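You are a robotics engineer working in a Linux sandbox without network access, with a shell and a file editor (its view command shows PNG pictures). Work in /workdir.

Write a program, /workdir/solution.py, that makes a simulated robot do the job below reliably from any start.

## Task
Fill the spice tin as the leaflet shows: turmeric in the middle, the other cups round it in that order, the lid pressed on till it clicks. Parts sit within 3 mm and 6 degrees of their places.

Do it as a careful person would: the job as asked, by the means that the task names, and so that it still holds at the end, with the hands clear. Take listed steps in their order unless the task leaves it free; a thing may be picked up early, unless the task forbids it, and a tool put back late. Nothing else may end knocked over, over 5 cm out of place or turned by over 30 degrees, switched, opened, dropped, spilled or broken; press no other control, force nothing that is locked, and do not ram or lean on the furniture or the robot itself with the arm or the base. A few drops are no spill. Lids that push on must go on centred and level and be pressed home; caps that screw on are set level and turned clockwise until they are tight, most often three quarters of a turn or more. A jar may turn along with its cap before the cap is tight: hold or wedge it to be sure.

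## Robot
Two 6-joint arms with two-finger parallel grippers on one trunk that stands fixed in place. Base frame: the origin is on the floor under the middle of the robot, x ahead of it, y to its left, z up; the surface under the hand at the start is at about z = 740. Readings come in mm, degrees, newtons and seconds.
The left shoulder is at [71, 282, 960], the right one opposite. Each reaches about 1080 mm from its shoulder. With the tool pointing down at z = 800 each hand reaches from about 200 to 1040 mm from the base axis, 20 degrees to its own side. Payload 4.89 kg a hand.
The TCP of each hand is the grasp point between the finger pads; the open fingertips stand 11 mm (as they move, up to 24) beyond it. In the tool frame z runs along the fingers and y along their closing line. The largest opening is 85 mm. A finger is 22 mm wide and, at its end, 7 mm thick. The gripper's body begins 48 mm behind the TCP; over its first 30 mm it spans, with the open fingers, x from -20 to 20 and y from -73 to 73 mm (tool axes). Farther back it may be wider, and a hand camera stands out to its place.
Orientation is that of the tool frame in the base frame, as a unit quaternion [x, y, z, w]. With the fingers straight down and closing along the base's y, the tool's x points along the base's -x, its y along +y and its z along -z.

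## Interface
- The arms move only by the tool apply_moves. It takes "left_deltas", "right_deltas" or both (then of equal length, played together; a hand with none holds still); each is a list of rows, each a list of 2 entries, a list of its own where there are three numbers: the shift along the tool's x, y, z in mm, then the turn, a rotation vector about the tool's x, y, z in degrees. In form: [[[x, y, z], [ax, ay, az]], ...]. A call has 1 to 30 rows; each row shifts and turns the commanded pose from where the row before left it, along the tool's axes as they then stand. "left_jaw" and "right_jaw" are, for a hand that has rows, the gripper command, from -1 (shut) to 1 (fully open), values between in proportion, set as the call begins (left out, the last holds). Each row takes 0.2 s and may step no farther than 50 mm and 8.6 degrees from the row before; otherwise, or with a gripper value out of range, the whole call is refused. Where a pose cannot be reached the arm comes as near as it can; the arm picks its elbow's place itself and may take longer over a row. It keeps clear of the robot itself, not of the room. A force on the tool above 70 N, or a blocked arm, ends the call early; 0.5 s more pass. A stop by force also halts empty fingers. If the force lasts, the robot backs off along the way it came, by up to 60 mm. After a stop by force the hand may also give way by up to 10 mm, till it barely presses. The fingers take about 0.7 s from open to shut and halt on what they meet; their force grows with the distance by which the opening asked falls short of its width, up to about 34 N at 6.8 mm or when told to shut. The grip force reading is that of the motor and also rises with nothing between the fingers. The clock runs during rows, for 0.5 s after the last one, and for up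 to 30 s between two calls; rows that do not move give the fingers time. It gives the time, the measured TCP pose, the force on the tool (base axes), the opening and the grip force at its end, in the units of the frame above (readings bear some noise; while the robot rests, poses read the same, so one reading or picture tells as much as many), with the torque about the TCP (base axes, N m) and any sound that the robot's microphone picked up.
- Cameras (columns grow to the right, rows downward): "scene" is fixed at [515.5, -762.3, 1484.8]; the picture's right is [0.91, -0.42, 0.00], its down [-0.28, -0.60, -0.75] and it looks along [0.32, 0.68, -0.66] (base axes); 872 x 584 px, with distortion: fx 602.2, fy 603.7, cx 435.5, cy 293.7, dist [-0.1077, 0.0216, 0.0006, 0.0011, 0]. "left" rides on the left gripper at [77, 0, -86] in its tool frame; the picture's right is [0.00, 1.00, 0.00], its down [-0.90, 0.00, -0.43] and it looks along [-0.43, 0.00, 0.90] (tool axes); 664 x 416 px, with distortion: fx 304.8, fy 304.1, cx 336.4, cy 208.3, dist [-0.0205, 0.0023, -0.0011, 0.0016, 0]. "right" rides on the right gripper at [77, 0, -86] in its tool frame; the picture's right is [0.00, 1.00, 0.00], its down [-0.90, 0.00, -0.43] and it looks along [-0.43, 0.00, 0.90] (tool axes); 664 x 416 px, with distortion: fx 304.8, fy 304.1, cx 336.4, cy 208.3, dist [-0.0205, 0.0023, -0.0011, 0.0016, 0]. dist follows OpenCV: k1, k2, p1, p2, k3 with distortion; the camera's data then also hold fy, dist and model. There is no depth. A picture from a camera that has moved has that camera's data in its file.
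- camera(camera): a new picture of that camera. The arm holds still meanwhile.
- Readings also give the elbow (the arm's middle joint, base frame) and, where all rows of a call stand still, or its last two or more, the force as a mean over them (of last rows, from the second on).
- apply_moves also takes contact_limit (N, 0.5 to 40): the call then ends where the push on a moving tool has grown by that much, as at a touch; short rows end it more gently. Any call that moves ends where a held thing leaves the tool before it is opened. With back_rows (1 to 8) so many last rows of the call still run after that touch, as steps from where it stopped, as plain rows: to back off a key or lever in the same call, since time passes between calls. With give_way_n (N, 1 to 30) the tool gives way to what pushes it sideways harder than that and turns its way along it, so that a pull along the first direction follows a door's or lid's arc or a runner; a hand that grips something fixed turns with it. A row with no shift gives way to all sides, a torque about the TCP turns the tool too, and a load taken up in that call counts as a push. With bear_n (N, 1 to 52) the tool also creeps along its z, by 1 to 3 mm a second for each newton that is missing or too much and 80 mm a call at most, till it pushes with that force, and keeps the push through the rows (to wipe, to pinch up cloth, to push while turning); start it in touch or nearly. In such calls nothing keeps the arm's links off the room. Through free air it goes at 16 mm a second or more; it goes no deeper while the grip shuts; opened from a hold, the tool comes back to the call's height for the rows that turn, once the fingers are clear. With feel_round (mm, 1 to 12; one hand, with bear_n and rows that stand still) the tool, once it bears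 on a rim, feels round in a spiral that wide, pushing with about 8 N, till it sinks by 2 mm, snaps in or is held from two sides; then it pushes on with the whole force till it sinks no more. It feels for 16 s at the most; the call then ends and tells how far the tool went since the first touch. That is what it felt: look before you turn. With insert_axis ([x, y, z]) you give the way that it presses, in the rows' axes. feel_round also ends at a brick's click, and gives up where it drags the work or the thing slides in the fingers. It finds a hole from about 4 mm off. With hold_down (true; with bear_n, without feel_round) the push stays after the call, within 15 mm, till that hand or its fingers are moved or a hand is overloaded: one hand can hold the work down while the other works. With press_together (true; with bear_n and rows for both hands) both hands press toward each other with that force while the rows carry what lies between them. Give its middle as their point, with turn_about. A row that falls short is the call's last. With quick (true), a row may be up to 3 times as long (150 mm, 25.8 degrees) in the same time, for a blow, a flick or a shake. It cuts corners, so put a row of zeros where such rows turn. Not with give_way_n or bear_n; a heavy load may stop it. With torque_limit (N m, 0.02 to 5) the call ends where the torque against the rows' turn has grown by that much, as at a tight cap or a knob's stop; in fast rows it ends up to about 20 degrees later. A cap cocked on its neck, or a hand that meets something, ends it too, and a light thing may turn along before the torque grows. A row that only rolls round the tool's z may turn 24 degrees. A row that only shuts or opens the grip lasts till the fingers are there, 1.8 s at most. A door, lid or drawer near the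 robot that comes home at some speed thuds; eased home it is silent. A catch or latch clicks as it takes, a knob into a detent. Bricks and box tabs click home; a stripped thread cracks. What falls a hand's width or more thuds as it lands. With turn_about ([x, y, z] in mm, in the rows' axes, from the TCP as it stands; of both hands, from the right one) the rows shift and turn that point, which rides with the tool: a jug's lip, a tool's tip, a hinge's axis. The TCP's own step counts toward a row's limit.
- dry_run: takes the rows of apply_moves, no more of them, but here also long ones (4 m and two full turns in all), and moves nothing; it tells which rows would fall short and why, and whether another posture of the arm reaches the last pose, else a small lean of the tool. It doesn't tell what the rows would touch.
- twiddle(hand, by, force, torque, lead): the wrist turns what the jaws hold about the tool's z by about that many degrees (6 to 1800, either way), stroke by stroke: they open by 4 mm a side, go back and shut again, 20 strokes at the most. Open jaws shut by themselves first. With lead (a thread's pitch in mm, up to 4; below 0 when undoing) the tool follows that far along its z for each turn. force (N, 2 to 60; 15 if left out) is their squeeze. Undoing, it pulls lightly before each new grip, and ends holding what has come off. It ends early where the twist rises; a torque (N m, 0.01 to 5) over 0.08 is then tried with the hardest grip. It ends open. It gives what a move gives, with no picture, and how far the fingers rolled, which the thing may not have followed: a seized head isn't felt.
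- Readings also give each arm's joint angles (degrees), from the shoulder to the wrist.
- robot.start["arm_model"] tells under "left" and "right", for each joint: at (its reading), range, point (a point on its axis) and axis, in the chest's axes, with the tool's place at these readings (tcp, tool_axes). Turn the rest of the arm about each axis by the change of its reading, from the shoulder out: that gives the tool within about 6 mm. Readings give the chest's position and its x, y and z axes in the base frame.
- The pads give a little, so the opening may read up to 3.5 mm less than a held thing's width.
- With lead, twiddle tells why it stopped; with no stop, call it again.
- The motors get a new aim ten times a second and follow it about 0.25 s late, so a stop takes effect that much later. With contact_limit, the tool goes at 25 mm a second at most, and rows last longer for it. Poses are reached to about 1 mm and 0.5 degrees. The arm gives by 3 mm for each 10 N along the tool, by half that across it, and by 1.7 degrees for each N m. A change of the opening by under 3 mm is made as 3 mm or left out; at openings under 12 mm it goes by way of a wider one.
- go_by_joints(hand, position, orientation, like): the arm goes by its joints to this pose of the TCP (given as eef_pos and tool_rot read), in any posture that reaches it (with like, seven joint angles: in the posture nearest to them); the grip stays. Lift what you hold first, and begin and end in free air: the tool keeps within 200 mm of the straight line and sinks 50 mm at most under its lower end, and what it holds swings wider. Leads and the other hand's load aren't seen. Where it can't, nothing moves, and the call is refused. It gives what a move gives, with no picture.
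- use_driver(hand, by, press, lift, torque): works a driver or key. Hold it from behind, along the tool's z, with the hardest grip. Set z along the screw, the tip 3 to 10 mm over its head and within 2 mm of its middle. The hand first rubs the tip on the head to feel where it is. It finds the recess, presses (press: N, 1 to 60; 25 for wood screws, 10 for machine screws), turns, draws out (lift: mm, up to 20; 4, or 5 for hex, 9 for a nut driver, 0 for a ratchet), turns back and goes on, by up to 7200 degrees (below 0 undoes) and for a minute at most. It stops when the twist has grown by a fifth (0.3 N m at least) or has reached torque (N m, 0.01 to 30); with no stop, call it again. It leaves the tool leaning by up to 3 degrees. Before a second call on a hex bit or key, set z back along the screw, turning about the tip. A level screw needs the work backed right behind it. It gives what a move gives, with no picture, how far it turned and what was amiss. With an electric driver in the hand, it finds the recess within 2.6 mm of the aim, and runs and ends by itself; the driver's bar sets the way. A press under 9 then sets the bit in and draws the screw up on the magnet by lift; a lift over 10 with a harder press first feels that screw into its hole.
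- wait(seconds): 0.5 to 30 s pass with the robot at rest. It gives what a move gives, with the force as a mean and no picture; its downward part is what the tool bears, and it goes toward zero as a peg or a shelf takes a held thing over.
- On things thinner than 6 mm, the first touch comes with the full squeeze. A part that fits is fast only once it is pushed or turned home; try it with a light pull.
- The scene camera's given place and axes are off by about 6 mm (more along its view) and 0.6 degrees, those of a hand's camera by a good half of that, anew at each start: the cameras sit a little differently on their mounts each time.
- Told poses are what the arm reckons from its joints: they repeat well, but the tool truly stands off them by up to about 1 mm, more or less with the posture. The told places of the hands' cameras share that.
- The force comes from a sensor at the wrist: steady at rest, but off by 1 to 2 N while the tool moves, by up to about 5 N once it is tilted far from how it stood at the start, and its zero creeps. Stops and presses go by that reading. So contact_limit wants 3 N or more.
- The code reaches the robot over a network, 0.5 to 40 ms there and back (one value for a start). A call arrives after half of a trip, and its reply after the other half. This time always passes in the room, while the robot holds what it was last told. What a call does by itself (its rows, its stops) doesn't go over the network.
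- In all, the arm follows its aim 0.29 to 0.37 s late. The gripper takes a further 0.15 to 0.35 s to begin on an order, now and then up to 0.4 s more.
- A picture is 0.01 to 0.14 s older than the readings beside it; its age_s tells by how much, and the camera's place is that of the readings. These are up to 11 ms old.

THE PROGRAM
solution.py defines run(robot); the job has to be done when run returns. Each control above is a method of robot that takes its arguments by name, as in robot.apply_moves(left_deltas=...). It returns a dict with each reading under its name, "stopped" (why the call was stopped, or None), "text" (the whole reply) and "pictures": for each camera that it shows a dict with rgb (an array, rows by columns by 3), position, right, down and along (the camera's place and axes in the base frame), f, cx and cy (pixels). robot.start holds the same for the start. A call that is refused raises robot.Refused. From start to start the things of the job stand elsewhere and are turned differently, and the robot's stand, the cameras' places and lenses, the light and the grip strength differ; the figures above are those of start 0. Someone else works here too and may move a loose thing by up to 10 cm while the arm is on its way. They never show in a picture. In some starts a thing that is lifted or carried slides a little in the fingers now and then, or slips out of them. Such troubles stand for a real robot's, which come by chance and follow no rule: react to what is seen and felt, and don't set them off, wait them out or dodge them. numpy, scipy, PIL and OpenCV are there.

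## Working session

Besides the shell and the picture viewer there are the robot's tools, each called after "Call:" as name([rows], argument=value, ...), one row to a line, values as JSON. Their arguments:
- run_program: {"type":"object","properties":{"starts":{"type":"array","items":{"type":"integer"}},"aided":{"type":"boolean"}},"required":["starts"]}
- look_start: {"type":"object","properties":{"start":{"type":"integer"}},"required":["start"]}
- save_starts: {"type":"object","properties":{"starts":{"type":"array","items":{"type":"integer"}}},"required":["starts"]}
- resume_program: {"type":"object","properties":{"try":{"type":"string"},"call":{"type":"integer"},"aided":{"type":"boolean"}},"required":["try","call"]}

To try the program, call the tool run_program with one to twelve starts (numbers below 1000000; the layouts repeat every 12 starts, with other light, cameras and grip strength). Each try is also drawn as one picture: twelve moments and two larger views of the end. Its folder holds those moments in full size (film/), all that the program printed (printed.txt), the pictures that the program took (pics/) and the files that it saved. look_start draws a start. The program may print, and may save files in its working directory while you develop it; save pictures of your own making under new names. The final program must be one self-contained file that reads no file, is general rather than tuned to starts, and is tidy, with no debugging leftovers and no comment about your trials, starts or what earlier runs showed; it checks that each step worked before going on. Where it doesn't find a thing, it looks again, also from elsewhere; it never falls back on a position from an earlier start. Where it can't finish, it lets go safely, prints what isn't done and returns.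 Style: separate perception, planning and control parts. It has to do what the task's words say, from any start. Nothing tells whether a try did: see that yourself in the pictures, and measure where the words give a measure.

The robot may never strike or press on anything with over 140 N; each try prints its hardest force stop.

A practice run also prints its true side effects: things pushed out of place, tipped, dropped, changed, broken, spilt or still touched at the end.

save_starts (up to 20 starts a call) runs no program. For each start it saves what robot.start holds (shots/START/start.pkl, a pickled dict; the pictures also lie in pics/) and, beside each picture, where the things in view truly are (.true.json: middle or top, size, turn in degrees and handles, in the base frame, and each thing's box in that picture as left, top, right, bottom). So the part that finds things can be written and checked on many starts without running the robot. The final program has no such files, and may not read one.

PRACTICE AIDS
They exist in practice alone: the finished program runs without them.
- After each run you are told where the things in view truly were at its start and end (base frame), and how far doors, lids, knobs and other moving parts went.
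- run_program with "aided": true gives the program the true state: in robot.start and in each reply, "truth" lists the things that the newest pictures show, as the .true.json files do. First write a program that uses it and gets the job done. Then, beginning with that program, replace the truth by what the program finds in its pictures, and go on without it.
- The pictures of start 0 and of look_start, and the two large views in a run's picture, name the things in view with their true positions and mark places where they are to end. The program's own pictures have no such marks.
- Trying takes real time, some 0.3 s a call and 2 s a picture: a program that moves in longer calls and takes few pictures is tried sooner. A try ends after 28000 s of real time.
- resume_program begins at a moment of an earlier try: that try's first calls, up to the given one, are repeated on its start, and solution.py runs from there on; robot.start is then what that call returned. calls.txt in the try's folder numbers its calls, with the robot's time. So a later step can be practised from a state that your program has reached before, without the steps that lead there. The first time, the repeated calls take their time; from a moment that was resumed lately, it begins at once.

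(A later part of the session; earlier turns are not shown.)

```bash
cd /workdir && cat src/b_perception.py
```

```text
# ======================================================================================
# Perception
# ======================================================================================

# Each spice against the table top: log(red/green), log(green/blue) and log brightness.
SPICE_TINTS = {
    "turmeric": (0.28, 1.49, -0.64), "chilli": (1.12, 0.0, -1.0), "salt": (-0.03, -0.12, 0.1),
    "mustard": (0.03, -0.11, -1.33), "lentil": (0.65, 0.55, -0.62), "fennel": (-0.22, 0.63, -0.65),
    "cumin": (0.25, 0.28, -0.86),
}
TINT_SPREAD = np.array([0.07, 0.12, 0.25])
WORK_CENTRE, WORK_HALF = np.array([830.0, 0.0]), np.array([380.0, 620.0])


class View:
    """A picture, with the place of its camera corrected by the error of the mount."""

    def __init__(self, picture, mount, table_colour=None):
        self.picture, self.mount = picture, mount
        self.rgb = np.asarray(picture["rgb"], np.float32)
        self.smooth = cv2.GaussianBlur(self.rgb, (0, 0), 0.7)
        self.clear = np.zeros(self.rgb.shape[:2], np.uint8)
        self.clear[3:-3, 3:-3] = 1
        self.position, self.axes = self.place(mount)
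        self.table_colour = self.commonest_colour() if table_colour is None else table_colour

    def place(self, mount):
        axes = np.array([self.picture[name] for name in ("right", "down", "along")], float)
        return np.asarray(self.picture["position"], float) + mount[:3] @ axes, rotation(mount[3:]).T @ axes

    def project(self, points, mount=None):
        position, axes = (self.position, self.axes) if mount is None else self.place(mount)
        local = (points - position) @ axes.T
        depth = np.maximum(local[..., 2], 1.0)
        x, y = np.clip(local[..., 0] / depth, -3, 3), np.clip(local[..., 1] / depth, -3, 3)
        lens = self.picture
        k1, k2, p1, p2, k3 = lens.get("dist", np.zeros(5))
        r2 = x * x + y * y
        gain = 1 + r2 * (k1 + r2 * (k2 + r2 * k3))
        u = x * gain + 2 * p1 * x * y + p2 * (r2 + 2 * x * x)
        v = y * gain + p1 * (r2 + 2 * y * y) + 2 * p2 * x * y
        return np.stack([lens["f"] * u + lens["cx"], lens.get("fy", lens["f"]) * v + lens["cy"]], axis=-1)

    def mask(self, points):
        """Leaves out what a convex thing with these corners covers."""
        outline = cv2.convexHull(np.round(self.project(points.reshape(-1, 3))).astype(np.int32))
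        cv2.fillConvexPoly(self.clear, outline, 0)
        cv2.polylines(self.clear, [outline], True, 0, 7)

    def mask_fingers(self, tool, width):
        position, axes = tool
        for block in hand_blocks(width)[:6]:
            self.mask(position + block @ axes.T)

    def mask_cup(self, foot, axes):
        self.mask(np.stack([circle(foot + rise * axes[:, 2], CUP_RADIUS, axes) for rise in (0.0, CUP_HEIGHT)]))

    def mask_lid(self, foot, axes):
        """Leaves out all but what shows through the lid's pane."""
        self.mask(np.stack([circle(foot + rise * axes[:, 2], KNOB_RADIUS, axes) for rise in (10.0, LID_HEIGHT)]))
        pane = np.zeros_like(self.clear)
        edge = self.project(circle(foot + LID_RING_HEIGHT * axes[:, 2], PANE_RADIUS - 3.0, axes))
        cv2.fillPoly(pane, [np.round(edge).astype(np.int32)], 1)
        self.clear &= pane

    @staticmethod
    def sample(image, pixels, how=cv2.INTER_LINEAR):
        grid = np.atleast_2d(pixels).astype(np.float32).reshape(len(pixels), -1, 2)
        return cv2.remap(image, grid, None, how).reshape(pixels.shape[:-1] + image.shape[2:])

    def shows(self, points):
        return self.sample(self.clear, self.project(points), cv2.INTER_NEAREST) > 0

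    def colours(self, points):
        points = points.reshape(-1, 3)
        return self.sample(self.smooth, self.project(points))[self.shows(points)]

    def commonest_colour(self):
        return np.median(self.colours(Grid(WORK_CENTRE - (30, 0), (220, 380), 8.0).points(0.0)), axis=0)

    def tint(self, points):
        """The colour at these points against that of the table, or None where they are hidden."""
        colours = self.colours(points)
        if len(colours) < 0.3 * points[..., 0].size:
            return None
        red, green, blue = np.log(np.median(colours, axis=0) / self.table_colour + 0.08)
        return np.array([red - green, green - blue, (red + green + blue) / 3])


class Grid:
    """A level patch of the room, in cells."""

    def __init__(self, centre, half, step):
        cells = np.ceil(np.broadcast_to(half, 2) / step).astype(int)
        self.origin, self.step, self.shape = np.asarray(centre) - cells * step, step, tuple(2 * cells + 1)

    def place(self, cells):
        return self.origin + np.asarray(cells) * self.step

    def points(self, height):
        xy = self.place(np.moveaxis(np.indices(self.shape), 0, -1))
        return np.dstack([xy, np.full(self.shape, TABLE_Z + height)])

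    def read(self, values, xy):
        cells = np.round((xy - self.origin) / self.step).astype(int).clip(0, np.subtract(self.shape, 1))
        return values[cells[..., 0], cells[..., 1]]

    def peaks(self, score, least, apart, most):
        """The best places, each clear of the better ones."""
        score, reach, places = score.copy(), int(apart / self.step), []
        while len(places) < most and score.max() > least + 1e-6:
            i, j = np.unravel_index(score.argmax(), score.shape)
            places.append(self.place((i, j)))
            score[max(i - reach, 0):i + reach + 1, max(j - reach, 0):j + reach + 1] = least
        return places


def circle(centre, radius, axes=np.eye(3), count=72):
    return centre + radius * unit(np.arange(count) * 360.0 / count) @ axes[:, :2].T


def disc(centre, radius, inner=0.0, axes=np.eye(3)):
    return np.stack([circle(centre, r, axes, 24) for r in np.linspace(max(inner, radius / 5), radius, 5)])


def circle_score(view, grid, height, radius):
    """For each cell, the share of a level circle round it along which an edge runs."""
    points = grid.points(height)
    pixels = view.project(points)
    per_cell = view.picture["f"] * grid.step / (view.position[2] - TABLE_Z - height)
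    image = view.sample(cv2.GaussianBlur(view.rgb, (0, 0), max(0.7, 0.45 * per_cell)), pixels)
    shown = cv2.erode(view.sample(view.clear, pixels, cv2.INTER_NEAREST), np.ones((3, 3))) > 0
    if not shown.any():
        return np.zeros(grid.shape, np.float32)
    dx, dy = cv2.Sobel(image, cv2.CV_32F, 0, 1), cv2.Sobel(image, cv2.CV_32F, 1, 0)
    xx, yy, xy = (dx * dx).sum(-1), (dy * dy).sum(-1), (dx * dy).sum(-1)
    weight = shown / (xx + yy + 6.0 * np.median((xx + yy)[shown]) + 1.0)
    reach = int(radius / grid.step) + 3
    x, y = np.mgrid[-reach:reach + 1, -reach:reach + 1]
    band = np.exp(-0.5 * ((np.hypot(x, y) - radius / grid.step) / 0.7) ** 2)
    kernel = band / band.sum() * np.exp(2j * np.arctan2(y, x))
    return sum(cv2.filter2D((part * weight).astype(np.float32), -1, factor, borderType=cv2.BORDER_CONSTANT)
               for part, factor in ((xx - yy, kernel.real), (2 * xy, kernel.imag)))


def unhidden(view, points, posts):
    """Which points the camera sees past upright cylinders (xy, radius, lower and upper z)."""
    ray = view.position - points
    run, rise = ray[..., :2], ray[..., 2]
    seen = view.shows(points)
    for xy, radius, low, high in posts:
        nearest = ((xy - points[..., :2]) * run).sum(-1) / np.maximum((run * run).sum(-1), 1e-6)
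        share = np.clip(nearest, np.maximum((low - points[..., 2]) / rise, 0), (high - points[..., 2]) / rise)
        gap = np.linalg.norm(points[..., :2] + share[..., None] * run - xy, axis=-1)
        seen &= (gap > radius + 1.5) | (points[..., 2] > high - 1.0)
    return seen


def through_ring(view, points, xy, height, radius):
    """Which points the camera sees through a level opening."""
    ray = view.position - points
    share = (TABLE_Z + height - points[..., 2]) / ray[..., 2]
    return np.linalg.norm(points[..., :2] + share[..., None] * ray[..., :2] - xy, axis=-1) < radius - 1.5


def nearest_edges(view, pixels, reach):
    """For closed curves in the picture: the edge beside each point, its normal and whether it is plain."""
    along = np.roll(pixels, -1, axis=1) - np.roll(pixels, 1, axis=1)
    along = (along / np.maximum(np.linalg.norm(along, axis=-1, keepdims=True), 1e-9)).reshape(-1, 2)
    pixels, normal = pixels.reshape(-1, 2), along[:, ::-1] * [1, -1]
    offsets = np.arange(-reach - 0.75, reach + 0.76, 0.25)
    line = pixels[:, None] + offsets[:, None] * normal[:, None]
    profile = np.mean([view.sample(view.smooth, line + side * along[:, None], cv2.INTER_CUBIC)
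                       for side in (-1.5, 0.0, 1.5)], axis=0)
    slope, offsets = np.linalg.norm(profile[:, 4:] - profile[:, :-4], axis=-1), offsets[2:-2]
    peak = (slope[:, 1:-1] >= slope[:, :-2]) & (slope[:, 1:-1] > slope[:, 2:])
    merit = peak * slope[:, 1:-1] * np.exp(-0.5 * (offsets[1:-1] / reach) ** 2)
    best = merit.argmax(axis=1)
    plain = merit.max(axis=1) > 0.028 * view.table_colour.mean()
    return pixels + offsets[best + 1, None] * normal, normal, plain


@dataclass(frozen=True)
class Fit:
    values: np.ndarray
    support: float  # share of the visible outline that lies on an edge
    count: int  # number of its points that do


def fit_outline(views, outline, start, spread, visible, reaches=(6.0, 3.0, 2.0), mount=None):
    """Moves the curves outline(values) onto the edges in the pictures.

    spread is how far each value may be off, visible(view, values) tells the points to use,
    and mount(values) is the cameras' mount error where that is being fitted too.
    """
    start = values = np.array(start, float)

    def misses(trial):
        points, error = outline(trial).reshape(-1, 3), mount(trial) if mount else None
        return np.concatenate([((view.project(points[used], error) - edge) * normal).sum(-1)
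                               for view, used, edge, normal in matches])

    for reach in reaches:
        matches, shown = [], 0
        for view in views:
            pixels = view.project(outline(values), mount(values) if mount else None)
            edge, normal, plain = nearest_edges(view, pixels, reach)
            seen = visible(view, values).ravel()
            shown += seen.sum()
            matches.append((view, seen & plain, edge[seen & plain], normal[seen & plain]))
        values = least_squares(lambda trial: np.concatenate([misses(trial), 0.5 * (trial - start) / spread]),
                               values, loss="cauchy", f_scale=max(0.5, reach / 4), x_scale=spread, xtol=1e-5).x
    count = int((np.abs(misses(values)) < 1.0).sum())
    return Fit(values, count / max(shown, 1), count)


def tint_misses(tint):
    """How far a tint is from that of each spice, in spreads."""
    known = np.array([SPICE_TINTS[spice] for spice in SPICES])
    spread = TINT_SPREAD + 0.12 * np.abs(known) * [1, 1, 0]
    return np.linalg.norm((tint - known) / spread, axis=1)


def spice_at(view, centre, axes=np.eye(3)):
    """The spice that shows in a cup's mouth at this place, or None."""
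    tint = view.tint(disc(centre, 0.75 * CUP_MOUTH, axes=axes))
    if tint is None or tint_misses(tint).min() > 4.0:
        return None
    return SPICES[tint_misses(tint).argmin()]


def fit_cup(view, xy, height=CUP_HEIGHT):
    """The mouth of an upright cup: x, y and the radius that shows."""
    def outline(values):
        return circle(above(values, height), values[2])[None]

    return fit_outline([view], outline, [*xy, CUP_MOUTH], np.array([4.0, 4.0, 0.3]),
                       lambda view, values: view.shows(outline(values)), (4.0, 3.0, 2.0))


def find_cups(view, grid, spices, tin):
    """The cups of these spices that stand on the table in view, as {spice: xy}."""
    score = circle_score(view, grid, CUP_HEIGHT, CUP_MOUTH + 0.3)
    places, costs = [], []
    for xy in grid.peaks(score, 0.25, 20.0, 40):
        inside = view.tint(disc(above(xy, CUP_HEIGHT), 0.75 * CUP_MOUTH))
        around = view.tint(disc(above(xy, CUP_HEIGHT), 42.0, 30.0))
        if inside is None or around is None or distance(xy, tin.xy) < TIN_RADIUS + 15.0:
            continue
        off_table = np.linalg.norm(around / [0.06, 0.06, 0.4])
        if off_table < 2.5 and np.linalg.norm((inside - around) / [0.06, 0.06, 0.4]) > 0.9:
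            places.append(xy)
            costs.append(tint_misses(inside) + 4.0 * (0.6 - grid.read(score, xy)) + 0.5 * off_table)
    if not places:
        return {}
    costs = np.minimum(costs, 4.5)
    found = {SPICES[j]: places[i] for i, j in zip(*linear_sum_assignment(costs)) if costs[i, j] < 4.5}
    return {spice: fit_cup(view, xy).values[:2] for spice, xy in found.items() if spice in spices}


def tin_outline(tin, seated):
    """The tin's rim, then each seat's well or the mouth of the cup in it."""
    seats = [circle(above(tin.seat(spice), TIN_FLOOR + CUP_HEIGHT), CUP_MOUTH) if spice in seated
             else circle(above(tin.seat(spice), TRAY_HEIGHT), WELL_RADIUS) for spice in SPICES]
    return np.stack([circle(above(tin.xy, TIN_HEIGHT), TIN_MOUTH)] + seats)


def tin_visible(view, tin, seated):
    points = tin_outline(tin, seated)
    cups = [(tin.seat(spice), CUP_RADIUS, TABLE_Z, TABLE_Z + TIN_FLOOR + CUP_HEIGHT) for spice in seated]
    seen = unhidden(view, points, cups)
    seen[1:] &= through_ring(view, points[1:], tin.xy, TIN_HEIGHT, TIN_MOUTH)
    return seen


def fit_tin(view, tin, seated):
    """The tin near a given place, or None."""
    def pose(values):
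        return Tin(values[:2], values[2])

    fit = fit_outline([view], lambda values: tin_outline(pose(values), seated), [*tin.xy, tin.yaw],
                      np.array([4.0, 4.0, 3.0]), lambda view, values: tin_visible(view, pose(values), seated))
    return pose(fit.values) if fit.support > 0.5 and fit.count > 60 else None


def find_tin(view, grid, seated, yaw):
    """The tin anywhere on the grid, or None. Its ring starts at the chilli, else nearest to this yaw."""
    rim = cv2.dilate(circle_score(view, grid, TIN_HEIGHT, TIN_MOUTH), np.ones((3, 3)))
    seats = circle_score(view, grid, TRAY_HEIGHT, WELL_RADIUS)
    if seated:
        seats = np.maximum(seats, circle_score(view, grid, TIN_FLOOR + CUP_HEIGHT, CUP_MOUTH))
    yaws = yaw + np.arange(-30.0, 30.0, 1.5)
    pattern = np.array([[Tin(np.zeros(2), turn).seat(spice) for spice in SPICES] for turn in yaws])
    nearby = grid.step * np.array(list(itertools.product(range(-3, 4), repeat=2)))
    best, found = 0.0, None
    for peak in grid.peaks(rim, 0.05, 12.0, 8):
        centres = peak + nearby
        score = 3.0 * grid.read(seats, centres[:, None, None] + pattern).mean(-1) + grid.read(rim, centres)[:, None]
        i, j = np.unravel_index(score.argmax(), score.shape)
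        if score[i, j] > best:
            best, found = score[i, j], Tin(centres[i], yaws[j])
    if found is None:
        return None
    turns = [replace(found, yaw=found.yaw + turn) for turn in (0, 60, -60, 120, -120, 180)]
    return fit_tin(view, max(turns, key=lambda tin: len(seen_seated(view, tin, seated))), seated)


def seen_seated(view, tin, spices):
    """Those of the spices that show at their own seats."""
    return [spice for spice in spices if spice_at(view, above(tin.seat(spice), TIN_FLOOR + CUP_HEIGHT)) == spice]


def fit_mount(views, tin, seated):
    """The mount error of a hand's camera and the tin, from views of it from several sides; or None."""
    def pose(values):
        return Tin(values[:2], values[2])

    fit = fit_outline(views, lambda values: tin_outline(pose(values), seated), [*tin.xy, tin.yaw, *np.zeros(6)],
                      np.array([6.0, 6.0, 3.0, 3.0, 3.0, 3.0, 0.3, 0.3, 0.3]),
                      lambda view, values: tin_visible(view, pose(values), seated),
                      (12.0, 8.0, 5.0, 3.0, 2.0), lambda values: values[3:])
    return (fit.values[3:], pose(fit.values)) if fit.support > 0.6 else None


def lid_outline(foot, axes=np.eye(3)):
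    """The inner edge of the lid's ring and the top of its knob; foot is the middle of its lower edge."""
    return np.stack([circle(foot + LID_RING_HEIGHT * axes[:, 2], PANE_RADIUS, axes),
                     circle(foot + LID_HEIGHT * axes[:, 2], KNOB_RADIUS - 0.4, axes)])


def find_lid(view, grid, height=0.0):
    """The middle of the lid lying level at this height, or None."""
    score = (circle_score(view, grid, height + LID_RING_HEIGHT, PANE_RADIUS)
             + 0.5 * circle_score(view, grid, height + LID_RING_HEIGHT, LID_RADIUS - 2.0)
             + 0.5 * circle_score(view, grid, height + LID_HEIGHT, KNOB_RADIUS))
    for xy in grid.peaks(score, 0.45, 20.0, 3):
        knob = view.tint(disc(above(xy, height + LID_HEIGHT), 0.7 * KNOB_RADIUS))
        if knob is not None and knob[2] < -0.6:
            fit = fit_outline([view], lambda values: lid_outline(above(values, height)), xy, np.full(2, 4.0),
                              lambda view, values: view.shows(lid_outline(above(values, height))))
            if fit.support > 0.45:
                return fit.values
    return None


@dataclass(frozen=True)
class Hold:
    """How a part sits in the fingers: the middle of its foot and its axes, in the tool frame."""
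    foot: np.ndarray
    axes: np.ndarray
    mouth: float = CUP_MOUTH  # radius at which a cup's mouth shows

    def in_room(self, tool):
        position, axes = tool
        return position + axes @ self.foot, axes @ self.axes

    def slid(self, values, height):
        """After a shift and a swing about the closing line through the part's top."""
        axes = rotation([0.0, values[3], 0.0]) @ self.axes
        return replace(self, foot=self.foot + values[:3] + height * (self.axes[:, 2] - axes[:, 2]), axes=axes)


def fit_held_cup(view, tool, hold):
    """How the cup sits in the fingers now, or None."""
    def outline(values):
        foot, axes = hold.slid(values, CUP_HEIGHT).in_room(tool)
        return circle(foot + CUP_HEIGHT * axes[:, 2], hold.mouth, axes)[None]

    fit = fit_outline([view], outline, np.zeros(4), np.array([2.0, 0.3, 2.0, 2.0]),
                      lambda view, values: np.ones((1, 72), bool), (8.0, 4.0, 2.0))
    return hold.slid(fit.values, CUP_HEIGHT) if fit.support > 0.5 else None


def fit_held_lid(view, tool, hold):
    """How the lid sits in the fingers now, or None."""
    def outline(values):
        return lid_outline(*hold.slid(values, LID_HEIGHT).in_room(tool))

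    fit = fit_outline([view], outline, np.zeros(4), np.array([2.0, 0.5, 2.0, 2.0]),
                      lambda view, values: view.shows(outline(values)), (12.0, 6.0, 3.0, 2.0))
    return hold.slid(fit.values, LID_HEIGHT) if fit.support > 0.45 else None
```

```bash
cd /workdir && cat src/c_planning.py
```

```text
# ======================================================================================
# Planning
# ======================================================================================

CARRY = 64.0  # lift that takes a carried part over the tin's rim
CUP_OPENING, CUP_RELEASE, LID_OPENING = 60.0, 52.0, 48.0
TILTS = (0.0, 8.0, 15.0, 22.0, -15.0, -25.0, -33.0, -40.0, -46.0)
HEADINGS = np.arange(-180.0, 180.0, 4.0)
CUP_DEPTHS = (15.0, 12.0, 9.0)
KNOB_DEPTH = 15.0
RESTING_COST = 12.0  # of setting a part down on the way, to take it anew


def tool_axes(heading, tilt):
    """The tool turned to this heading and leaning that way; its camera is on the side behind."""
    heading, tilt = np.broadcast_arrays(heading, tilt)
    turn = Rotation.from_euler("yz", np.stack([-tilt, heading], axis=-1), degrees=True)
    return turn.as_matrix() * [-1.0, 1.0, -1.0]


@dataclass(frozen=True)
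class Pose:
    """A TCP pose whose closing line is level. The fields may be arrays of several poses."""
    position: np.ndarray
    heading: float
    tilt: float

    @property
    def axes(self):
        return tool_axes(self.heading, self.tilt)

    def moved(self, shift):
        return replace(self, position=self.position + shift)

    def raised(self, height):
        return self.moved(height * UP)


@dataclass(frozen=True)
class Part:
    """An upright round part, as the fingers meet it."""
    name: str
    height: float
    width: float
    opening: float
    depths: tuple


CUP = Part("cup", CUP_HEIGHT, 2 * CUP_RADIUS, CUP_OPENING, CUP_DEPTHS)
LID = Part("lid", LID_HEIGHT, 2 * KNOB_RADIUS, LID_OPENING, (KNOB_DEPTH,))


@dataclass(frozen=True)
class Grip:
    """Which hand holds a part, how far it leans and how much of the part's height its pads cover."""
    hand: str
    tilt: float
    depth: float

    def pose(self, part, foot, heading):
        pad = finger_reach(part.width) - self.depth / 2 * np.cos(np.radians(self.tilt))
        middle = foot + (part.height - self.depth / 2) * UP
        return Pose(middle - pad * tool_axes(heading, self.tilt)[..., 2], heading, self.tilt)


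@dataclass(frozen=True)
class Transfer:
    """One carry: the grip, the headings at both ends, and the resting place if it isn't the last."""
    grip: Grip
    pick_heading: float
    place_heading: float
    rest: np.ndarray = None


@dataclass
class World:
    tin: Tin = None
    lid: np.ndarray = None
    cups: dict = field(default_factory=dict)  # those on the table
    seated: list = field(default_factory=list)

    def posts(self, without=None):
        """The obstacles but the tin's wall, as (xy, radius, top height)."""
        posts = [(xy, CUP_RADIUS, CUP_HEIGHT) for spice, xy in self.cups.items() if spice != without]
        posts += [(self.tin.seat(spice), CUP_RADIUS, TIN_FLOOR + CUP_HEIGHT) for spice in self.seated]
        posts.append((self.tin.xy, TIN_RADIUS, TRAY_HEIGHT))
        if self.lid is not None and without != "lid":
            posts += [(self.lid, LID_RADIUS, LID_RING_HEIGHT + 3.0), (self.lid, KNOB_RADIUS, LID_HEIGHT)]
        return posts

    def clearance(self, points, without=None):
        """The gap from each point to the nearest thing."""
        xy, height = points[..., :2], points[..., 2] - TABLE_Z
        wall = np.abs(np.linalg.norm(xy - self.tin.xy, axis=-1) - TIN_RADIUS + 0.5) - 1.0
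        gap = np.minimum(height, np.maximum(wall, height - TIN_HEIGHT))
        for centre, radius, top in self.posts(without):
            gap = np.minimum(gap, np.maximum(np.linalg.norm(xy - centre, axis=-1) - radius, height - top))
        return gap


def hand_points(width):
    """Points along the hand's outer edges, in the tool frame."""
    blocks = hand_blocks(width)
    faces = np.concatenate([blocks, (blocks + np.roll(blocks, 1, axis=2)) / 2], axis=2)
    shares = np.array([0.0, 0.07, 0.14, 0.22, 0.32, 0.5, 1.0])[:, None, None, None]
    return (faces[:, 0] + shares * (faces[:, 1] - faces[:, 0])).reshape(-1, 3)


class Arm:
    """What one arm can reach, from the robot's own model of it."""

    def __init__(self, start, hand):
        model = start["arm_model"][hand]
        points, axes = np.array(model["point"]), np.array(model["axis"])
        across = axes[1]

        def link(i, j):
            return np.linalg.norm(np.cross(points[j] - points[i], across))

        self.base = np.array(start["chest position"]) + points[0] @ np.array(start["chest axes"])
        self.span = link(1, 3) + link(3, 4)
        self.offset = (points[5] - points[0]) @ across
        self.wrist = abs((points[6] - points[5]) @ axes[5])
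        self.length = abs((model["tcp"] - points[5]) @ axes[6])
        self.roll_range = min(np.abs(model["range"][6]))

    def posture(self, pose):
        """For a pose: the stretch that is left in the elbow, and the roll of the last joint."""
        axes = pose.axes
        wrist = pose.position - self.length * axes[..., 2] - self.base
        radius = np.maximum(np.linalg.norm(wrist[..., :2], axis=-1), abs(self.offset))
        plane = bearing(wrist) - np.degrees(np.arcsin(self.offset / radius))
        across = np.concatenate([unit(plane + 90.0), np.zeros(np.shape(plane) + (1,))], axis=-1)
        link = np.cross(axes[..., 2], across)
        link /= np.linalg.norm(link, axis=-1, keepdims=True)
        stretch = self.span - np.linalg.norm(wrist - self.wrist * link - self.offset * across, axis=-1)
        roll = np.arctan2(-(link * axes[..., 1]).sum(-1), -(link * axes[..., 0]).sum(-1))
        return stretch, np.degrees(roll)

    def outward(self, xy):
        return bearing(xy[..., :2] - self.base[:2])

    def within_reach(self, pose, stretch=5.0):
        """The pose, drawn toward the arm's base as far as it has to be."""
        for _ in range(8):
            short = stretch - self.posture(pose)[0]
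            if short <= 0:
                break
            pose = pose.moved(np.append(-(short + 0.2) * unit(self.outward(pose.position)), 0.0))
        return pose

    def path(self, start, goal, step=32.0, turn=7.0):
        """Poses that swing round the base from start to goal, gently at both ends."""
        def polar(pose):
            outward, roll = self.outward(pose.position), self.posture(pose)[1]
            heading = roll + wrap(pose.heading - outward - roll)
            return np.array([outward, distance(pose.position[:2], self.base[:2]), pose.position[2], heading, pose.tilt])

        first, last = polar(start), polar(goal)
        change = last - first
        swing = np.hypot(change[0] + change[3], change[4])
        length = np.hypot(np.radians(change[0]) * max(first[1], last[1]), np.hypot(change[1], change[2]))
        rows = int(max(length / step, swing / turn)) + 3
        speed = np.minimum(np.minimum(np.arange(rows) + 1, rows - np.arange(rows)), 3)
        poses = []
        for share in np.cumsum(speed) / speed.sum():
            outward, radius, z, heading, tilt = first + share * change
            pose = Pose(np.append(self.base[:2] + radius * unit(outward), z), outward + heading, tilt)
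            poses.append(self.within_reach(pose, 3.0))
        return poses

    def park(self):
        return Pose(np.array([self.base[0] + 370.0, self.base[1] * 1.1, TABLE_Z + 200.0]), 0.0, 0.0)


class Planner:
    """Chooses hands, leans and headings that are in reach and keep the fingers clear."""

    def __init__(self, arms, world):
        self.arms, self.world = arms, world

    def gap(self, pose, width, without):
        """The least gap between the hand at these poses and the things."""
        points = hand_points(width)
        heights = pose.position[..., 2].min() + points @ tool_axes(0.0, pose.tilt)[2]
        low = points[heights < TABLE_Z + TIN_HEIGHT + 20.0]
        if not len(low):
            return np.full(np.shape(pose.heading), 20.0)
        points = pose.position[..., None, :] + low @ np.swapaxes(pose.axes, -1, -2)
        return self.world.clearance(points, without).min(axis=-1)

    def best_heading(self, part, name, grip, foot, in_tin):
        """The cost and the heading of the best way to have the part in this grip at this place."""
        arm, pose = self.arms[grip.hand], grip.pose(part, foot, HEADINGS)
        stretch, roll = arm.posture(pose)
        stretch_above, roll_above = arm.posture(pose.raised(TABLE_Z + CARRY - foot[2]))
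        stretch, roll = np.minimum(stretch, stretch_above), np.maximum(np.abs(roll), np.abs(roll_above))
        outward = np.cos(np.radians(HEADINGS - arm.outward(foot))) * grip.tilt
        possible = (stretch > 3.0) & (roll < arm.roll_range - 6.0) & (outward >= 0.2 * abs(grip.tilt))
        if not possible.any():
            return np.inf, 0.0
        gap = self.gap(pose, CUP_RELEASE if in_tin and part is CUP else part.opening, name)
        wanted = 3.5 if in_tin else 12.0
        cost = 0.5 * np.maximum(16.0 - stretch, 0) + roll / 180.0 + 14.0 * np.maximum(1.0 - gap / wanted, 0) ** 2
        if in_tin:
            cost += (self.world.tin.xy - foot[:2]) @ unit(HEADINGS).T / WELL_PITCH
        cost = np.where(possible & (gap > (-0.5 if in_tin else 2.0)), cost, np.inf)
        return cost.min(), HEADINGS[cost.argmin()]

    def grips(self, part):
        """Every grip, with what its lean and its shallowness cost."""
        return {Grip(hand, tilt, depth): (tilt / 13.0) ** 2 + 0.7 * (part.depths[0] - depth)
                for hand in self.arms for tilt in TILTS for depth in part.depths}

    def transfer(self, part, name, source, target):
        """The next carry that takes a part from its foot's place on the table toward its place in the tin."""
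        grips = self.grips(part)
        picks = {grip: self.best_heading(part, name, grip, source, False) for grip in grips}
        places = {grip: self.best_heading(part, name, grip, target, True) for grip in grips}
        direct = min(grips, key=lambda grip: grips[grip] + picks[grip][0] + places[grip][0])
        first = min(grips, key=lambda grip: 0.3 * grips[grip] + picks[grip][0])
        last = min(grips, key=lambda grip: grips[grip] + places[grip][0])
        direct_cost = grips[direct] + picks[direct][0] + places[direct][0]
        resting_cost = 0.3 * grips[first] + picks[first][0] + grips[last] + places[last][0] + RESTING_COST
        if resting_cost < direct_cost:
            rest, heading = self.resting_place(part, name, first, last, source[:2])
            if rest is not None:
                return Transfer(first, picks[first][1], heading, rest)
        if np.isinf(direct_cost):
            raise Trouble(f"no grip takes the {name} to its place")
        return Transfer(direct, picks[direct][1], places[direct][1])

    def resting_place(self, part, name, first, last, near):
        """A free place among the things that suits both grips, and the first grip's heading there."""
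        radius = CUP_RADIUS if part is CUP else LID_RADIUS
        outlines = [circle(above(xy, 0.0), size, count=16) for xy, size, _ in self.world.posts()]
        table = cv2.convexHull(np.concatenate(outlines)[:, :2].astype(np.float32))
        spots = Grid(WORK_CENTRE, WORK_HALF, 15.0).points(0.0).reshape(-1, 3)
        inside = np.array([cv2.pointPolygonTest(table, (float(x), float(y)), True) for x, y, _ in spots]) - radius
        room = np.min([np.linalg.norm(spots[:, :2] - xy, axis=1) - size - radius
                       for xy, size, _ in self.world.posts(name)], axis=0)
        rough = (np.linalg.norm(spots[:, :2] - near, axis=1) / 150.0 + 0.15 * np.maximum(60.0 - room, 0)
                 + 0.5 * np.maximum(-inside, 0))
        for grip in (first, last):
            arm = self.arms[grip.hand]
            pose = grip.pose(part, spots + CARRY * UP, arm.outward(spots) + (160.0 if grip.tilt < 0 else 0.0))
            rough[arm.posture(pose)[0] < 25.0] = np.inf
        rough[(room < 15.0) | (inside < -20.0)] = np.inf
        best = np.inf, None, None
        for i in np.argsort(rough)[:12]:
            cost, heading = self.best_heading(part, name, first, spots[i], False)
            cost += rough[i] + self.best_heading(part, name, last, spots[i], False)[0]
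            if cost < best[0]:
                best = cost, spots[i, :2], heading
        return best[1:]

    def viewpoint(self, hand, xy, turn=0.0, height=160.0, tilt=0.0):
        """A pose in reach whose camera looks at this place, turned by so much from straight outward."""
        arm = self.arms[hand]
        heading = arm.outward(xy) + turn
        back = (height + 60.0) * np.tan(np.radians(tilt + 18.0)) - 77.0
        return arm.within_reach(Pose(above(xy - back * unit(heading), height), heading, tilt), 15.0)
```

```bash
cd /workdir && cat src/d_control.py; cat src/z_dev.py
```

```text
# ======================================================================================
# Control
# ======================================================================================

STILL = [[0.0, 0.0, 0.0], [0.0, 0.0, 0.0]]
TOUCH, SEATING_PUSH, HARDEST_PRESS = 5.0, 8.0, 45.0  # N
TRIES = 8


class Hand:
    """One arm with its gripper and its camera."""

    def __init__(self, robot, name):
        self.robot, self.name, self.arm = robot, name, Arm(robot.start, name)
        self.reading = robot.start
        self.aim_position, self.aim_axes = self.tool
        self.pose = Pose(self.aim_position, float(bearing(self.aim_axes[:, 1])) - 90.0, 0.0)
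        self.mount, self.table_colour = np.zeros(6), None
        self.part = self.hold = None

    @property
    def tool(self):
        axes = Rotation.from_quat(self.reading[self.name + "_tool_rot"]).as_matrix()
        return np.array(self.reading[self.name + "_eef_pos"], float), axes

    @property
    def width(self):
        return self.reading[self.name + "_grip_width"]

    @property
    def upward_force(self):
        return self.reading[self.name + "_wrist_force"][2]

    @property
    def heard_click(self):
        return any(word in str(self.reading.get("heard", "")) for word in ("snap", "click"))

    def follow(self, poses, rest=0, **options):
        """Steps through the poses; returns whether something stopped the hand on the way."""
        for first in range(0, len(poses), 26):
            rows, start = [], self.aim_position
            for pose in poses[first:first + 26]:
                shift = self.aim_axes.T @ (pose.position - self.aim_position)
                rows.append([shift.tolist(), turn_between(self.aim_axes, pose.axes).tolist()])
                self.aim_position, self.aim_axes = pose.position, pose.axes
            self.reading = self.robot.apply_moves(**{self.name + "_deltas": rows + [STILL] * rest}, **options)
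            self.pose = pose
            if self.reading["stopped"]:
                self.take_up_stop(start, poses[first:first + 26])
                self.check_hold()
                return True
        self.check_hold()
        return False

    def take_up_stop(self, start, poses):
        """The commanded pose now lies as far along the rows as the tool got."""
        position, axes = self.tool
        way = poses[-1].position - start
        if all(np.allclose(pose.axes, self.aim_axes) for pose in poses) and np.linalg.norm(way) > 0.5:
            on_line = start + way * ((position - start) @ way) / (way @ way)
            self.aim_position = on_line if distance(on_line, position) < 2.0 else position
        else:
            self.aim_position, self.aim_axes = position, axes
        heading = float(bearing(self.aim_axes[:, 1])) - 90.0
        tilt = np.degrees(np.arctan2(self.aim_axes[:2, 2] @ unit(heading), -self.aim_axes[2, 2]))
        self.pose = Pose(self.aim_position, heading, float(tilt))

    def check_hold(self):
        if self.part and abs(self.width - self.part.width) > 4.5:
            name, self.part, self.hold = self.part.name, None, None
            raise Trouble(f"the {name} has left the fingers")

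    def line(self, goal, step):
        start = self.pose
        change = goal.position - start.position, wrap(goal.heading - start.heading), goal.tilt - start.tilt
        rows = int(max(np.linalg.norm(change[0]) / step, np.hypot(*change[1:]) / 4.0)) + 1
        return [Pose(start.position + share * change[0], start.heading + share * change[1],
                     start.tilt + share * change[2]) for share in np.arange(1, rows + 1) / rows]

    def in_free_air(self, poses, **options):
        if self.follow(poses, rest=1, **options):
            raise Trouble(f"the {self.name} hand was stopped: {self.reading['stopped']}")
        error = self.tool[0] - self.aim_position
        self.aim_position = self.aim_position + error * (0.3 if np.linalg.norm(error) < 2.0 else 0.8)

    def shift(self, goal, step=16.0):
        self.in_free_air(self.line(goal, step))

    def lower(self, goal, force=TOUCH, step=5.0):
        """Goes straight to the goal; returns whether the hand met something before it."""
        return self.follow(self.line(goal, step), contact_limit=force)

    def rise(self, height=104.0):
        """Lifts the TCP straight up till it is at least this high over the table."""
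        missing = TABLE_Z + height - self.pose.position[2]
        if missing > 1.0:
            self.shift(self.arm.within_reach(self.pose.raised(missing), 2.0))

    def travel(self, goal, opening=None):
        self.rise()
        jaw = {} if opening is None else {self.name + "_jaw": opening / 42.5 - 1.0}
        self.in_free_air(self.arm.path(self.pose, goal), **jaw)

    def park(self):
        if distance(self.pose.position, self.arm.park().position) > 5.0:
            self.travel(self.arm.park())

    def set_opening(self, opening):
        self.part = self.hold = None
        self.follow([self.pose], rest=3, **{self.name + "_jaw": opening / 42.5 - 1.0})

    def look(self):
        view = View(self.robot.camera(camera=self.name)["pictures"][self.name], self.mount, self.table_colour)
        view.mask_fingers(self.tool, self.width)
        return view

    def carrying(self, foot, heading):
        """The pose that has the held part upright with its foot at this place."""
        up = self.hold.axes[:, 2]
        tilt = float(np.degrees(np.arctan2(-up[0], -up[2])))
        return Pose(foot - tool_axes(heading, tilt) @ self.hold.foot, heading, tilt)

    @property
    def foot(self):
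        return self.hold.in_room(self.tool)[0]


class Job:
    def __init__(self, robot):
        self.robot, self.world = robot, World()
        self.hands = {name: Hand(robot, name) for name in ("left", "right")}
        self.planner = Planner({name: hand.arm for name, hand in self.hands.items()}, self.world)
        self.scene_mount, self.calibrated, self.closed = np.zeros(6), set(), False

    # ---- looking -----------------------------------------------------------------------

    def hand(self, name):
        """This hand, with the other one out of its way."""
        for other in self.hands.values():
            if other.name != name:
                other.park()
        return self.hands[name]

    def scene_view(self):
        for hand in self.hands.values():
            hand.park()
        return View(self.robot.camera(camera="scene")["pictures"]["scene"], self.scene_mount)

    def views_of_table(self):
        """The scene camera's view, then for as long as more are asked for, the hands' views from above."""
        yield self.scene_view()
        for name, y in (("left", 300.0), ("left", 60.0), ("right", -60.0), ("right", -300.0)):
            for x in (680.0, 930.0):
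                hand = self.hand(name)
                hand.travel(self.planner.viewpoint(name, np.array([x, y]), height=260.0), 85.0)
                yield hand.look()

    def survey(self):
        """Finds the tin, the lid and the cups that still stand on the table."""
        world, grid = self.world, Grid(WORK_CENTRE, WORK_HALF, 2.0)
        loose = [spice for spice in SPICES if spice not in world.seated]
        tin, lid, cups = None, None, {}
        for view in self.views_of_table():
            tin = tin or find_tin(view, grid, world.seated, world.tin.yaw if world.tin else 0.0)
            lid = find_lid(view, grid) if lid is None else lid
            if tin:
                cups = {**find_cups(view, grid, loose, tin), **cups}
            if tin and lid is not None and len(cups) == len(loose):
                break
        if tin is None:
            raise Trouble("the tin isn't in sight")
        if world.tin is None or distance(tin.xy, world.tin.xy) > 4.0 or abs(wrap(tin.yaw - world.tin.yaw)) > 3.0:
            world.tin = tin
        world.lid, world.cups = lid, cups

    def sight_tin(self, view):
        """Updates the tin's place from a hand's view; returns how far it lies from where it was."""
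        world, before = self.world, self.world.tin
        tin = (fit_tin(view, before, world.seated)
               or find_tin(view, Grid(before.xy, 230.0, 1.5), world.seated, before.yaw))
        if tin is None:
            raise Trouble("the hand's camera doesn't see the tin")
        world.tin = tin
        return max(distance(tin.seat(spice), before.seat(spice)) for spice in SPICES)

    def calibrate(self, name):
        """Finds how the hand's camera sits on its mount, from views of the tin from three sides."""
        hand, world = self.hand(name), self.world
        views, places = [], []
        hand.mount = np.zeros(6)
        for turn, height in ((0.0, 200.0), (70.0, 110.0), (-70.0, 110.0)):
            hand.travel(self.planner.viewpoint(name, world.tin.xy, turn, height), 85.0)
            views.append(hand.look())
            if len(views) == 1:
                hand.table_colour = views[0].table_colour
            self.sight_tin(views[-1])
            places.append(world.tin.xy)
        found = fit_mount(views, replace(world.tin, xy=np.mean(places, axis=0)), world.seated)
        if found is None:
            raise Trouble(f"the {name} camera's views of the tin don't agree")
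        hand.mount, world.tin = found
        self.calibrated.add(name)

    def align_scene(self):
        """Shifts the scene camera so that it sees the tin where the hands do."""
        view = self.scene_view()
        tin = find_tin(view, Grid(self.world.tin.xy, 150.0, 2.0), self.world.seated, self.world.tin.yaw)
        if tin and distance(tin.xy, self.world.tin.xy) < 35.0:
            self.scene_mount[:3] += view.axes @ np.append(self.world.tin.xy - tin.xy, 0.0)

    def sight_part(self, view, name, near):
        """Updates the things that a hand sees round a place; returns the named one's place or None."""
        world, grid = self.world, Grid(near, 170.0, 1.5)
        cups = find_cups(view, grid, [spice for spice in SPICES if spice not in world.seated], world.tin)
        world.cups.update(cups)
        if name != "lid":
            return cups.get(name)
        lid = find_lid(view, Grid(near, 230.0, 1.5))
        world.lid = world.lid if lid is None else lid
        return lid

    def sight_held(self, hand):
        """A view past the held part, whose seat in the fingers is measured anew."""
        view = hand.look()
        hold = (fit_held_cup if hand.part is CUP else fit_held_lid)(view, hand.tool, hand.hold)
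        if hold is not None:
            hand.hold = hold
        (view.mask_cup if hand.part is CUP else view.mask_lid)(*hand.hold.in_room(hand.tool))
        return view

    # ---- handling ----------------------------------------------------------------------

    def pick(self, hand, part, name, xy, transfer):
        grip, heading = transfer.grip, transfer.pick_heading
        hand.travel(grip.pose(part, above(xy, CARRY), heading), part.opening)
        seen = self.sight_part(hand.look(), name, xy)
        if seen is None or distance(seen, xy) > 20.0:
            raise Trouble(f"the {name} isn't where it was")
        pose = grip.pose(part, above(seen, 0.0), heading)
        if self.planner.gap(pose, part.opening, name) < 1.0:
            raise Trouble(f"something stands too close to the {name}")
        hand.shift(hand.arm.within_reach(pose.raised(CARRY - 20.0), 2.0))
        if hand.lower(pose):
            raise Trouble(f"the fingers met something over the {name}")
        hand.set_opening(0.0)
        if abs(hand.width - part.width) > 3.5:
            raise Trouble(f"the fingers didn't close on the {name}")
        hand.hold, hand.part = self.first_hold(hand, part, name, seen), part
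        hand.shift(hand.arm.within_reach(pose.raised(CARRY), 2.0))

    def first_hold(self, hand, part, name, xy):
        """How the part sits in the fingers while it still stands on the table."""
        view, (position, axes) = hand.look(), hand.tool
        if part is LID:
            seen = find_lid(view, Grid(xy, 115.0, 1.5))
            if seen is None:
                raise Trouble("what the fingers hold doesn't look like the lid")
            return Hold(axes.T @ (above(seen, 0.0) - position), axes.T)
        view.clear[:] = 1
        fit = fit_cup(view, xy)
        if spice_at(view, above(fit.values, CUP_HEIGHT)) != name:
            raise Trouble(f"what the fingers hold doesn't look like the {name}")
        return Hold(axes.T @ (above(fit.values, 0.0) - position), axes.T, fit.values[2])

    def set_down(self, hand, xy, heading):
        """Stands the held part on the table and lets go."""
        part = hand.part
        hand.travel(hand.carrying(above(xy, CARRY), heading))
        self.sight_held(hand)
        if not hand.lower(hand.carrying(above(xy, -4.0), heading)) or hand.foot[2] > TABLE_Z + 4.0:
            raise Trouble(f"the {part.name} didn't come to stand on the table")
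        hand.set_opening(part.opening)
        hand.rise()

    def over_tin(self, hand, name, grip, heading):
        """Carries the part over its place, following the tin if that has moved; returns the heading."""
        for _ in range(3):
            hand.travel(hand.carrying(above(self.target(name), CARRY), heading))
            if self.sight_tin(self.sight_held(hand)) < 6.0:
                return heading
            cost, heading = self.planner.best_heading(hand.part, name, grip, self.target(name), True)
            if np.isinf(cost):
                break
        raise Trouble(f"the tin has moved away from the {name}")

    def target(self, name):
        tin = self.world.tin
        return above(tin.xy, LID_SEAT) if name == "lid" else above(tin.seat(name), TIN_FLOOR)

    def let_in(self, hand, name, heading, entry, deep_enough):
        """Lowers the held part into its place, whose mouth is at the height entry."""
        offsets = [np.zeros(2)] * 2 + list(1.8 * unit(heading + np.array([0, 180, 90, 270]))) + list(
            3.2 * unit(heading + np.arange(8) * 45.0))
        hand.shift(hand.carrying(above(self.target(name), CARRY - 4.0), heading))
        if hand.lower(hand.carrying(above(self.target(name), entry + 4.0), heading)):
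            raise Trouble(f"the {name} met something over its place")
        for offset in offsets:
            if self.sight_tin(self.sight_held(hand)) > 6.0:
                raise Trouble(f"the tin has moved under the {name}")
            goal = self.target(name) + np.append(offset, 0.0)
            error = np.append((goal - hand.foot)[:2], 0.0)
            if np.linalg.norm(error) > 0.4:
                hand.shift(hand.pose.moved(error))
            met = hand.lower(hand.pose.raised(goal[2] - 4.0 - hand.foot[2]), SEATING_PUSH, 2.0)
            if met and hand.foot[2] < goal[2] + deep_enough:
                return
            hand.shift(hand.pose.raised(TABLE_Z + entry + 4.0 - hand.foot[2]), 5.0)
        raise Trouble(f"the {name} doesn't go into its place")

    def seat_cup(self, hand, spice, transfer):
        heading = self.over_tin(hand, spice, transfer.grip, transfer.place_heading)
        self.let_in(hand, spice, heading, TRAY_HEIGHT, 7.0)
        hand.set_opening(CUP_RELEASE)
        hand.shift(hand.pose.raised(22.0), 6.0)
        hand.rise()
        self.world.cups.pop(spice, None)
        self.world.seated.append(spice)
        view = hand.look()
        self.sight_tin(view)
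        if not seen_seated(view, self.world.tin, [spice]):
            self.world.seated.remove(spice)
            raise Trouble(f"the {spice} doesn't show in its seat")

    def close_lid(self, hand, transfer):
        heading = self.over_tin(hand, "lid", transfer.grip, transfer.place_heading)
        self.let_in(hand, "lid", heading, TIN_HEIGHT, 4.0)
        self.press(hand)
        hand.set_opening(LID_OPENING)
        hand.rise(150.0)

    def press(self, hand):
        """Presses straight down in small steps till the lid clicks."""
        resting = hand.upward_force
        for _ in range(25):
            hand.follow([hand.pose.raised(-1.5)], rest=1)
            if hand.heard_click:
                self.closed = True
                hand.follow([hand.pose.raised(-1.5)], rest=1)
            if self.closed or hand.upward_force - resting > HARDEST_PRESS:
                break
        hand.follow(hand.line(hand.pose.raised(hand.tool[0][2] - hand.pose.position[2] - 1.0), 4.0))
        if not self.closed:
            raise Trouble("the lid doesn't click")

    def bring(self, name):
        """One carry of a cup or the lid: to its place, or first to where it can be taken better."""
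        part, xy = (LID, self.world.lid) if name == "lid" else (CUP, self.world.cups.get(name))
        if xy is None:
            raise Trouble(f"the {name} isn't in sight")
        transfer = self.planner.transfer(part, name, above(xy, 0.0), self.target(name))
        if transfer.grip.hand not in self.calibrated:
            self.calibrate(transfer.grip.hand)
        hand = self.hand(transfer.grip.hand)
        self.pick(hand, part, name, xy, transfer)
        try:
            if transfer.rest is not None:
                self.set_down(hand, transfer.rest, transfer.place_heading)
            elif part is CUP:
                self.seat_cup(hand, name, transfer)
            else:
                self.close_lid(hand, transfer)
        except Trouble:
            if hand.part and not self.closed:
                self.set_down(hand, xy, transfer.pick_heading)
            raise

    def let_go(self):
        for hand in self.hands.values():
            if hand.part or hand.width < CUP_RELEASE - 2.0:
                hand.set_opening(CUP_RELEASE)
            hand.rise(130.0)

    def done(self, name):
        return self.closed if name == "lid" else name in self.world.seated

    def attempt(self, what, step, done):
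        for _ in range(TRIES):
            try:
                step()
            except Trouble as trouble:
                print(f"{what}: {trouble}")
                self.let_go()
            if done():
                return
        raise Trouble(f"gave up on the {what}")

    def prepare(self):
        self.survey()
        self.calibrate(max(self.hands, key=lambda name: -distance(self.hands[name].arm.base[:2], self.world.tin.xy)))
        self.align_scene()

    def carry_out(self):
        self.attempt("survey", self.prepare, lambda: bool(self.calibrated))
        for name in SPICES + ("lid",):
            def step():
                self.survey()
                self.bring(name)

            self.attempt(name, step, lambda: self.done(name))


def run(robot):
    job = Job(robot)
    try:
        job.carry_out()
    except (Trouble, robot.Refused) as trouble:
        print(trouble)
        job.let_go()
    for hand in job.hands.values():
        hand.park()
    missing = [name for name in SPICES + ("lid",) if not job.done(name)]
    print("Not done: " + ", ".join(missing) if missing else "The tin is filled and its lid has clicked.")


# ---- development logging ----
import pickle, time, sys, copy, traceback
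np.set_printoptions(precision=2, suppress=True, linewidth=200)
_LOG=[]; _ST={'n':0,'job':None,'truth':{}}
class _R:
    def __init__(s,r): s._r=r; s.start=r.start; s.Refused=r.Refused
    def __getattr__(s,k):
        f=getattr(s._r,k)
        def g(**kw):
            out=f(**kw); _ST['n']+=1
            for t in out.get('truth',[]) or []: _ST['truth'][t['name']]=t
            if k=='camera':
                j=_ST['job']; c=kw['camera']; p={a:b for a,b in out['pictures'][c].items() if a!='rgb'}
                h=j.hands.get(c)
                _LOG.append(dict(n=_ST['n'],cam=c,pic=p,who=[f.name for f in traceback.extract_stack()[-5:-1]],world=_plain(j.world),truth=out.get('truth'),
                    tool=h and h.tool,width=h and h.width,mount=(h.mount if h else j.scene_mount).copy(),table=h and h.table_colour,hold=h and h.hold and (h.hold.foot,h.hold.axes,h.hold.mouth),part=h and h.part and h.part.name))
            elif k=='apply_moves':
                h='left' if 'left_deltas' in kw else 'right'
                extra=[l for l in out['text'].split('\n') if not l.startswith(('left_','right_','time_s','chest','left joints','right joints'))]
                extra=[e[:22]+e[29:75] if 'changed by as much' in e else e for e in extra]
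                if extra: print(f"   #{_ST['n']} {h} {out[h+'_eef_pos']} F{out[h+'_wrist_force']} w{out[h+'_grip_width']} {extra}")
            return out
        return g
def _plain(w): return dict(tin=w.tin and (w.tin.xy,w.tin.yaw),lid=w.lid,cups=dict(w.cups),seated=list(w.seated))
def _T(n):
    t=_ST['truth'].get(n); return t and (t['centre'],t['tilt'],t['yaw'])
_fo=fit_outline
def fit_outline(*a,**k):
    r=_fo(*a,**k); who=sys._getframe(1).f_code.co_name; up=sys._getframe(2).f_code.co_name
    if up not in('find_cups','<dictcomp>') and a[0][0].rgb.shape[1]<700: print(f"   #{_ST['n']} {who} {r.values} d{(r.values-np.array(a[2]))[:3]} sup {r.support:.2f}/{r.count}", _T('spice tin') or '' if who in('fit_tin','fit_mount') else '')
    return r
_tr=Planner.transfer
def _transfer(s,part,name,a,b):
    t=_tr(s,part,name,a,b); print(f"#{_ST['n']} PLAN {name} {a[:2]} {t}"); return t
Planner.transfer=_transfer
_lo=Hand.lower
def _lower(s,goal,force=TOUCH,step=5.0):
    r=_lo(s,goal,force,step)
    if s.hold and force>TOUCH: print(f"   #{_ST['n']} lowered foot {s.foot} met {r}")
    return r
Hand.lower=_lower
_init=Job.__init__
def _i(s,r): _init(s,r); _ST['job']=s
Job.__init__=_i
_run=run
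def run(robot):
    try: _run(_R(robot))
    finally: pickle.dump(_LOG,open('log.pkl','wb'))
```

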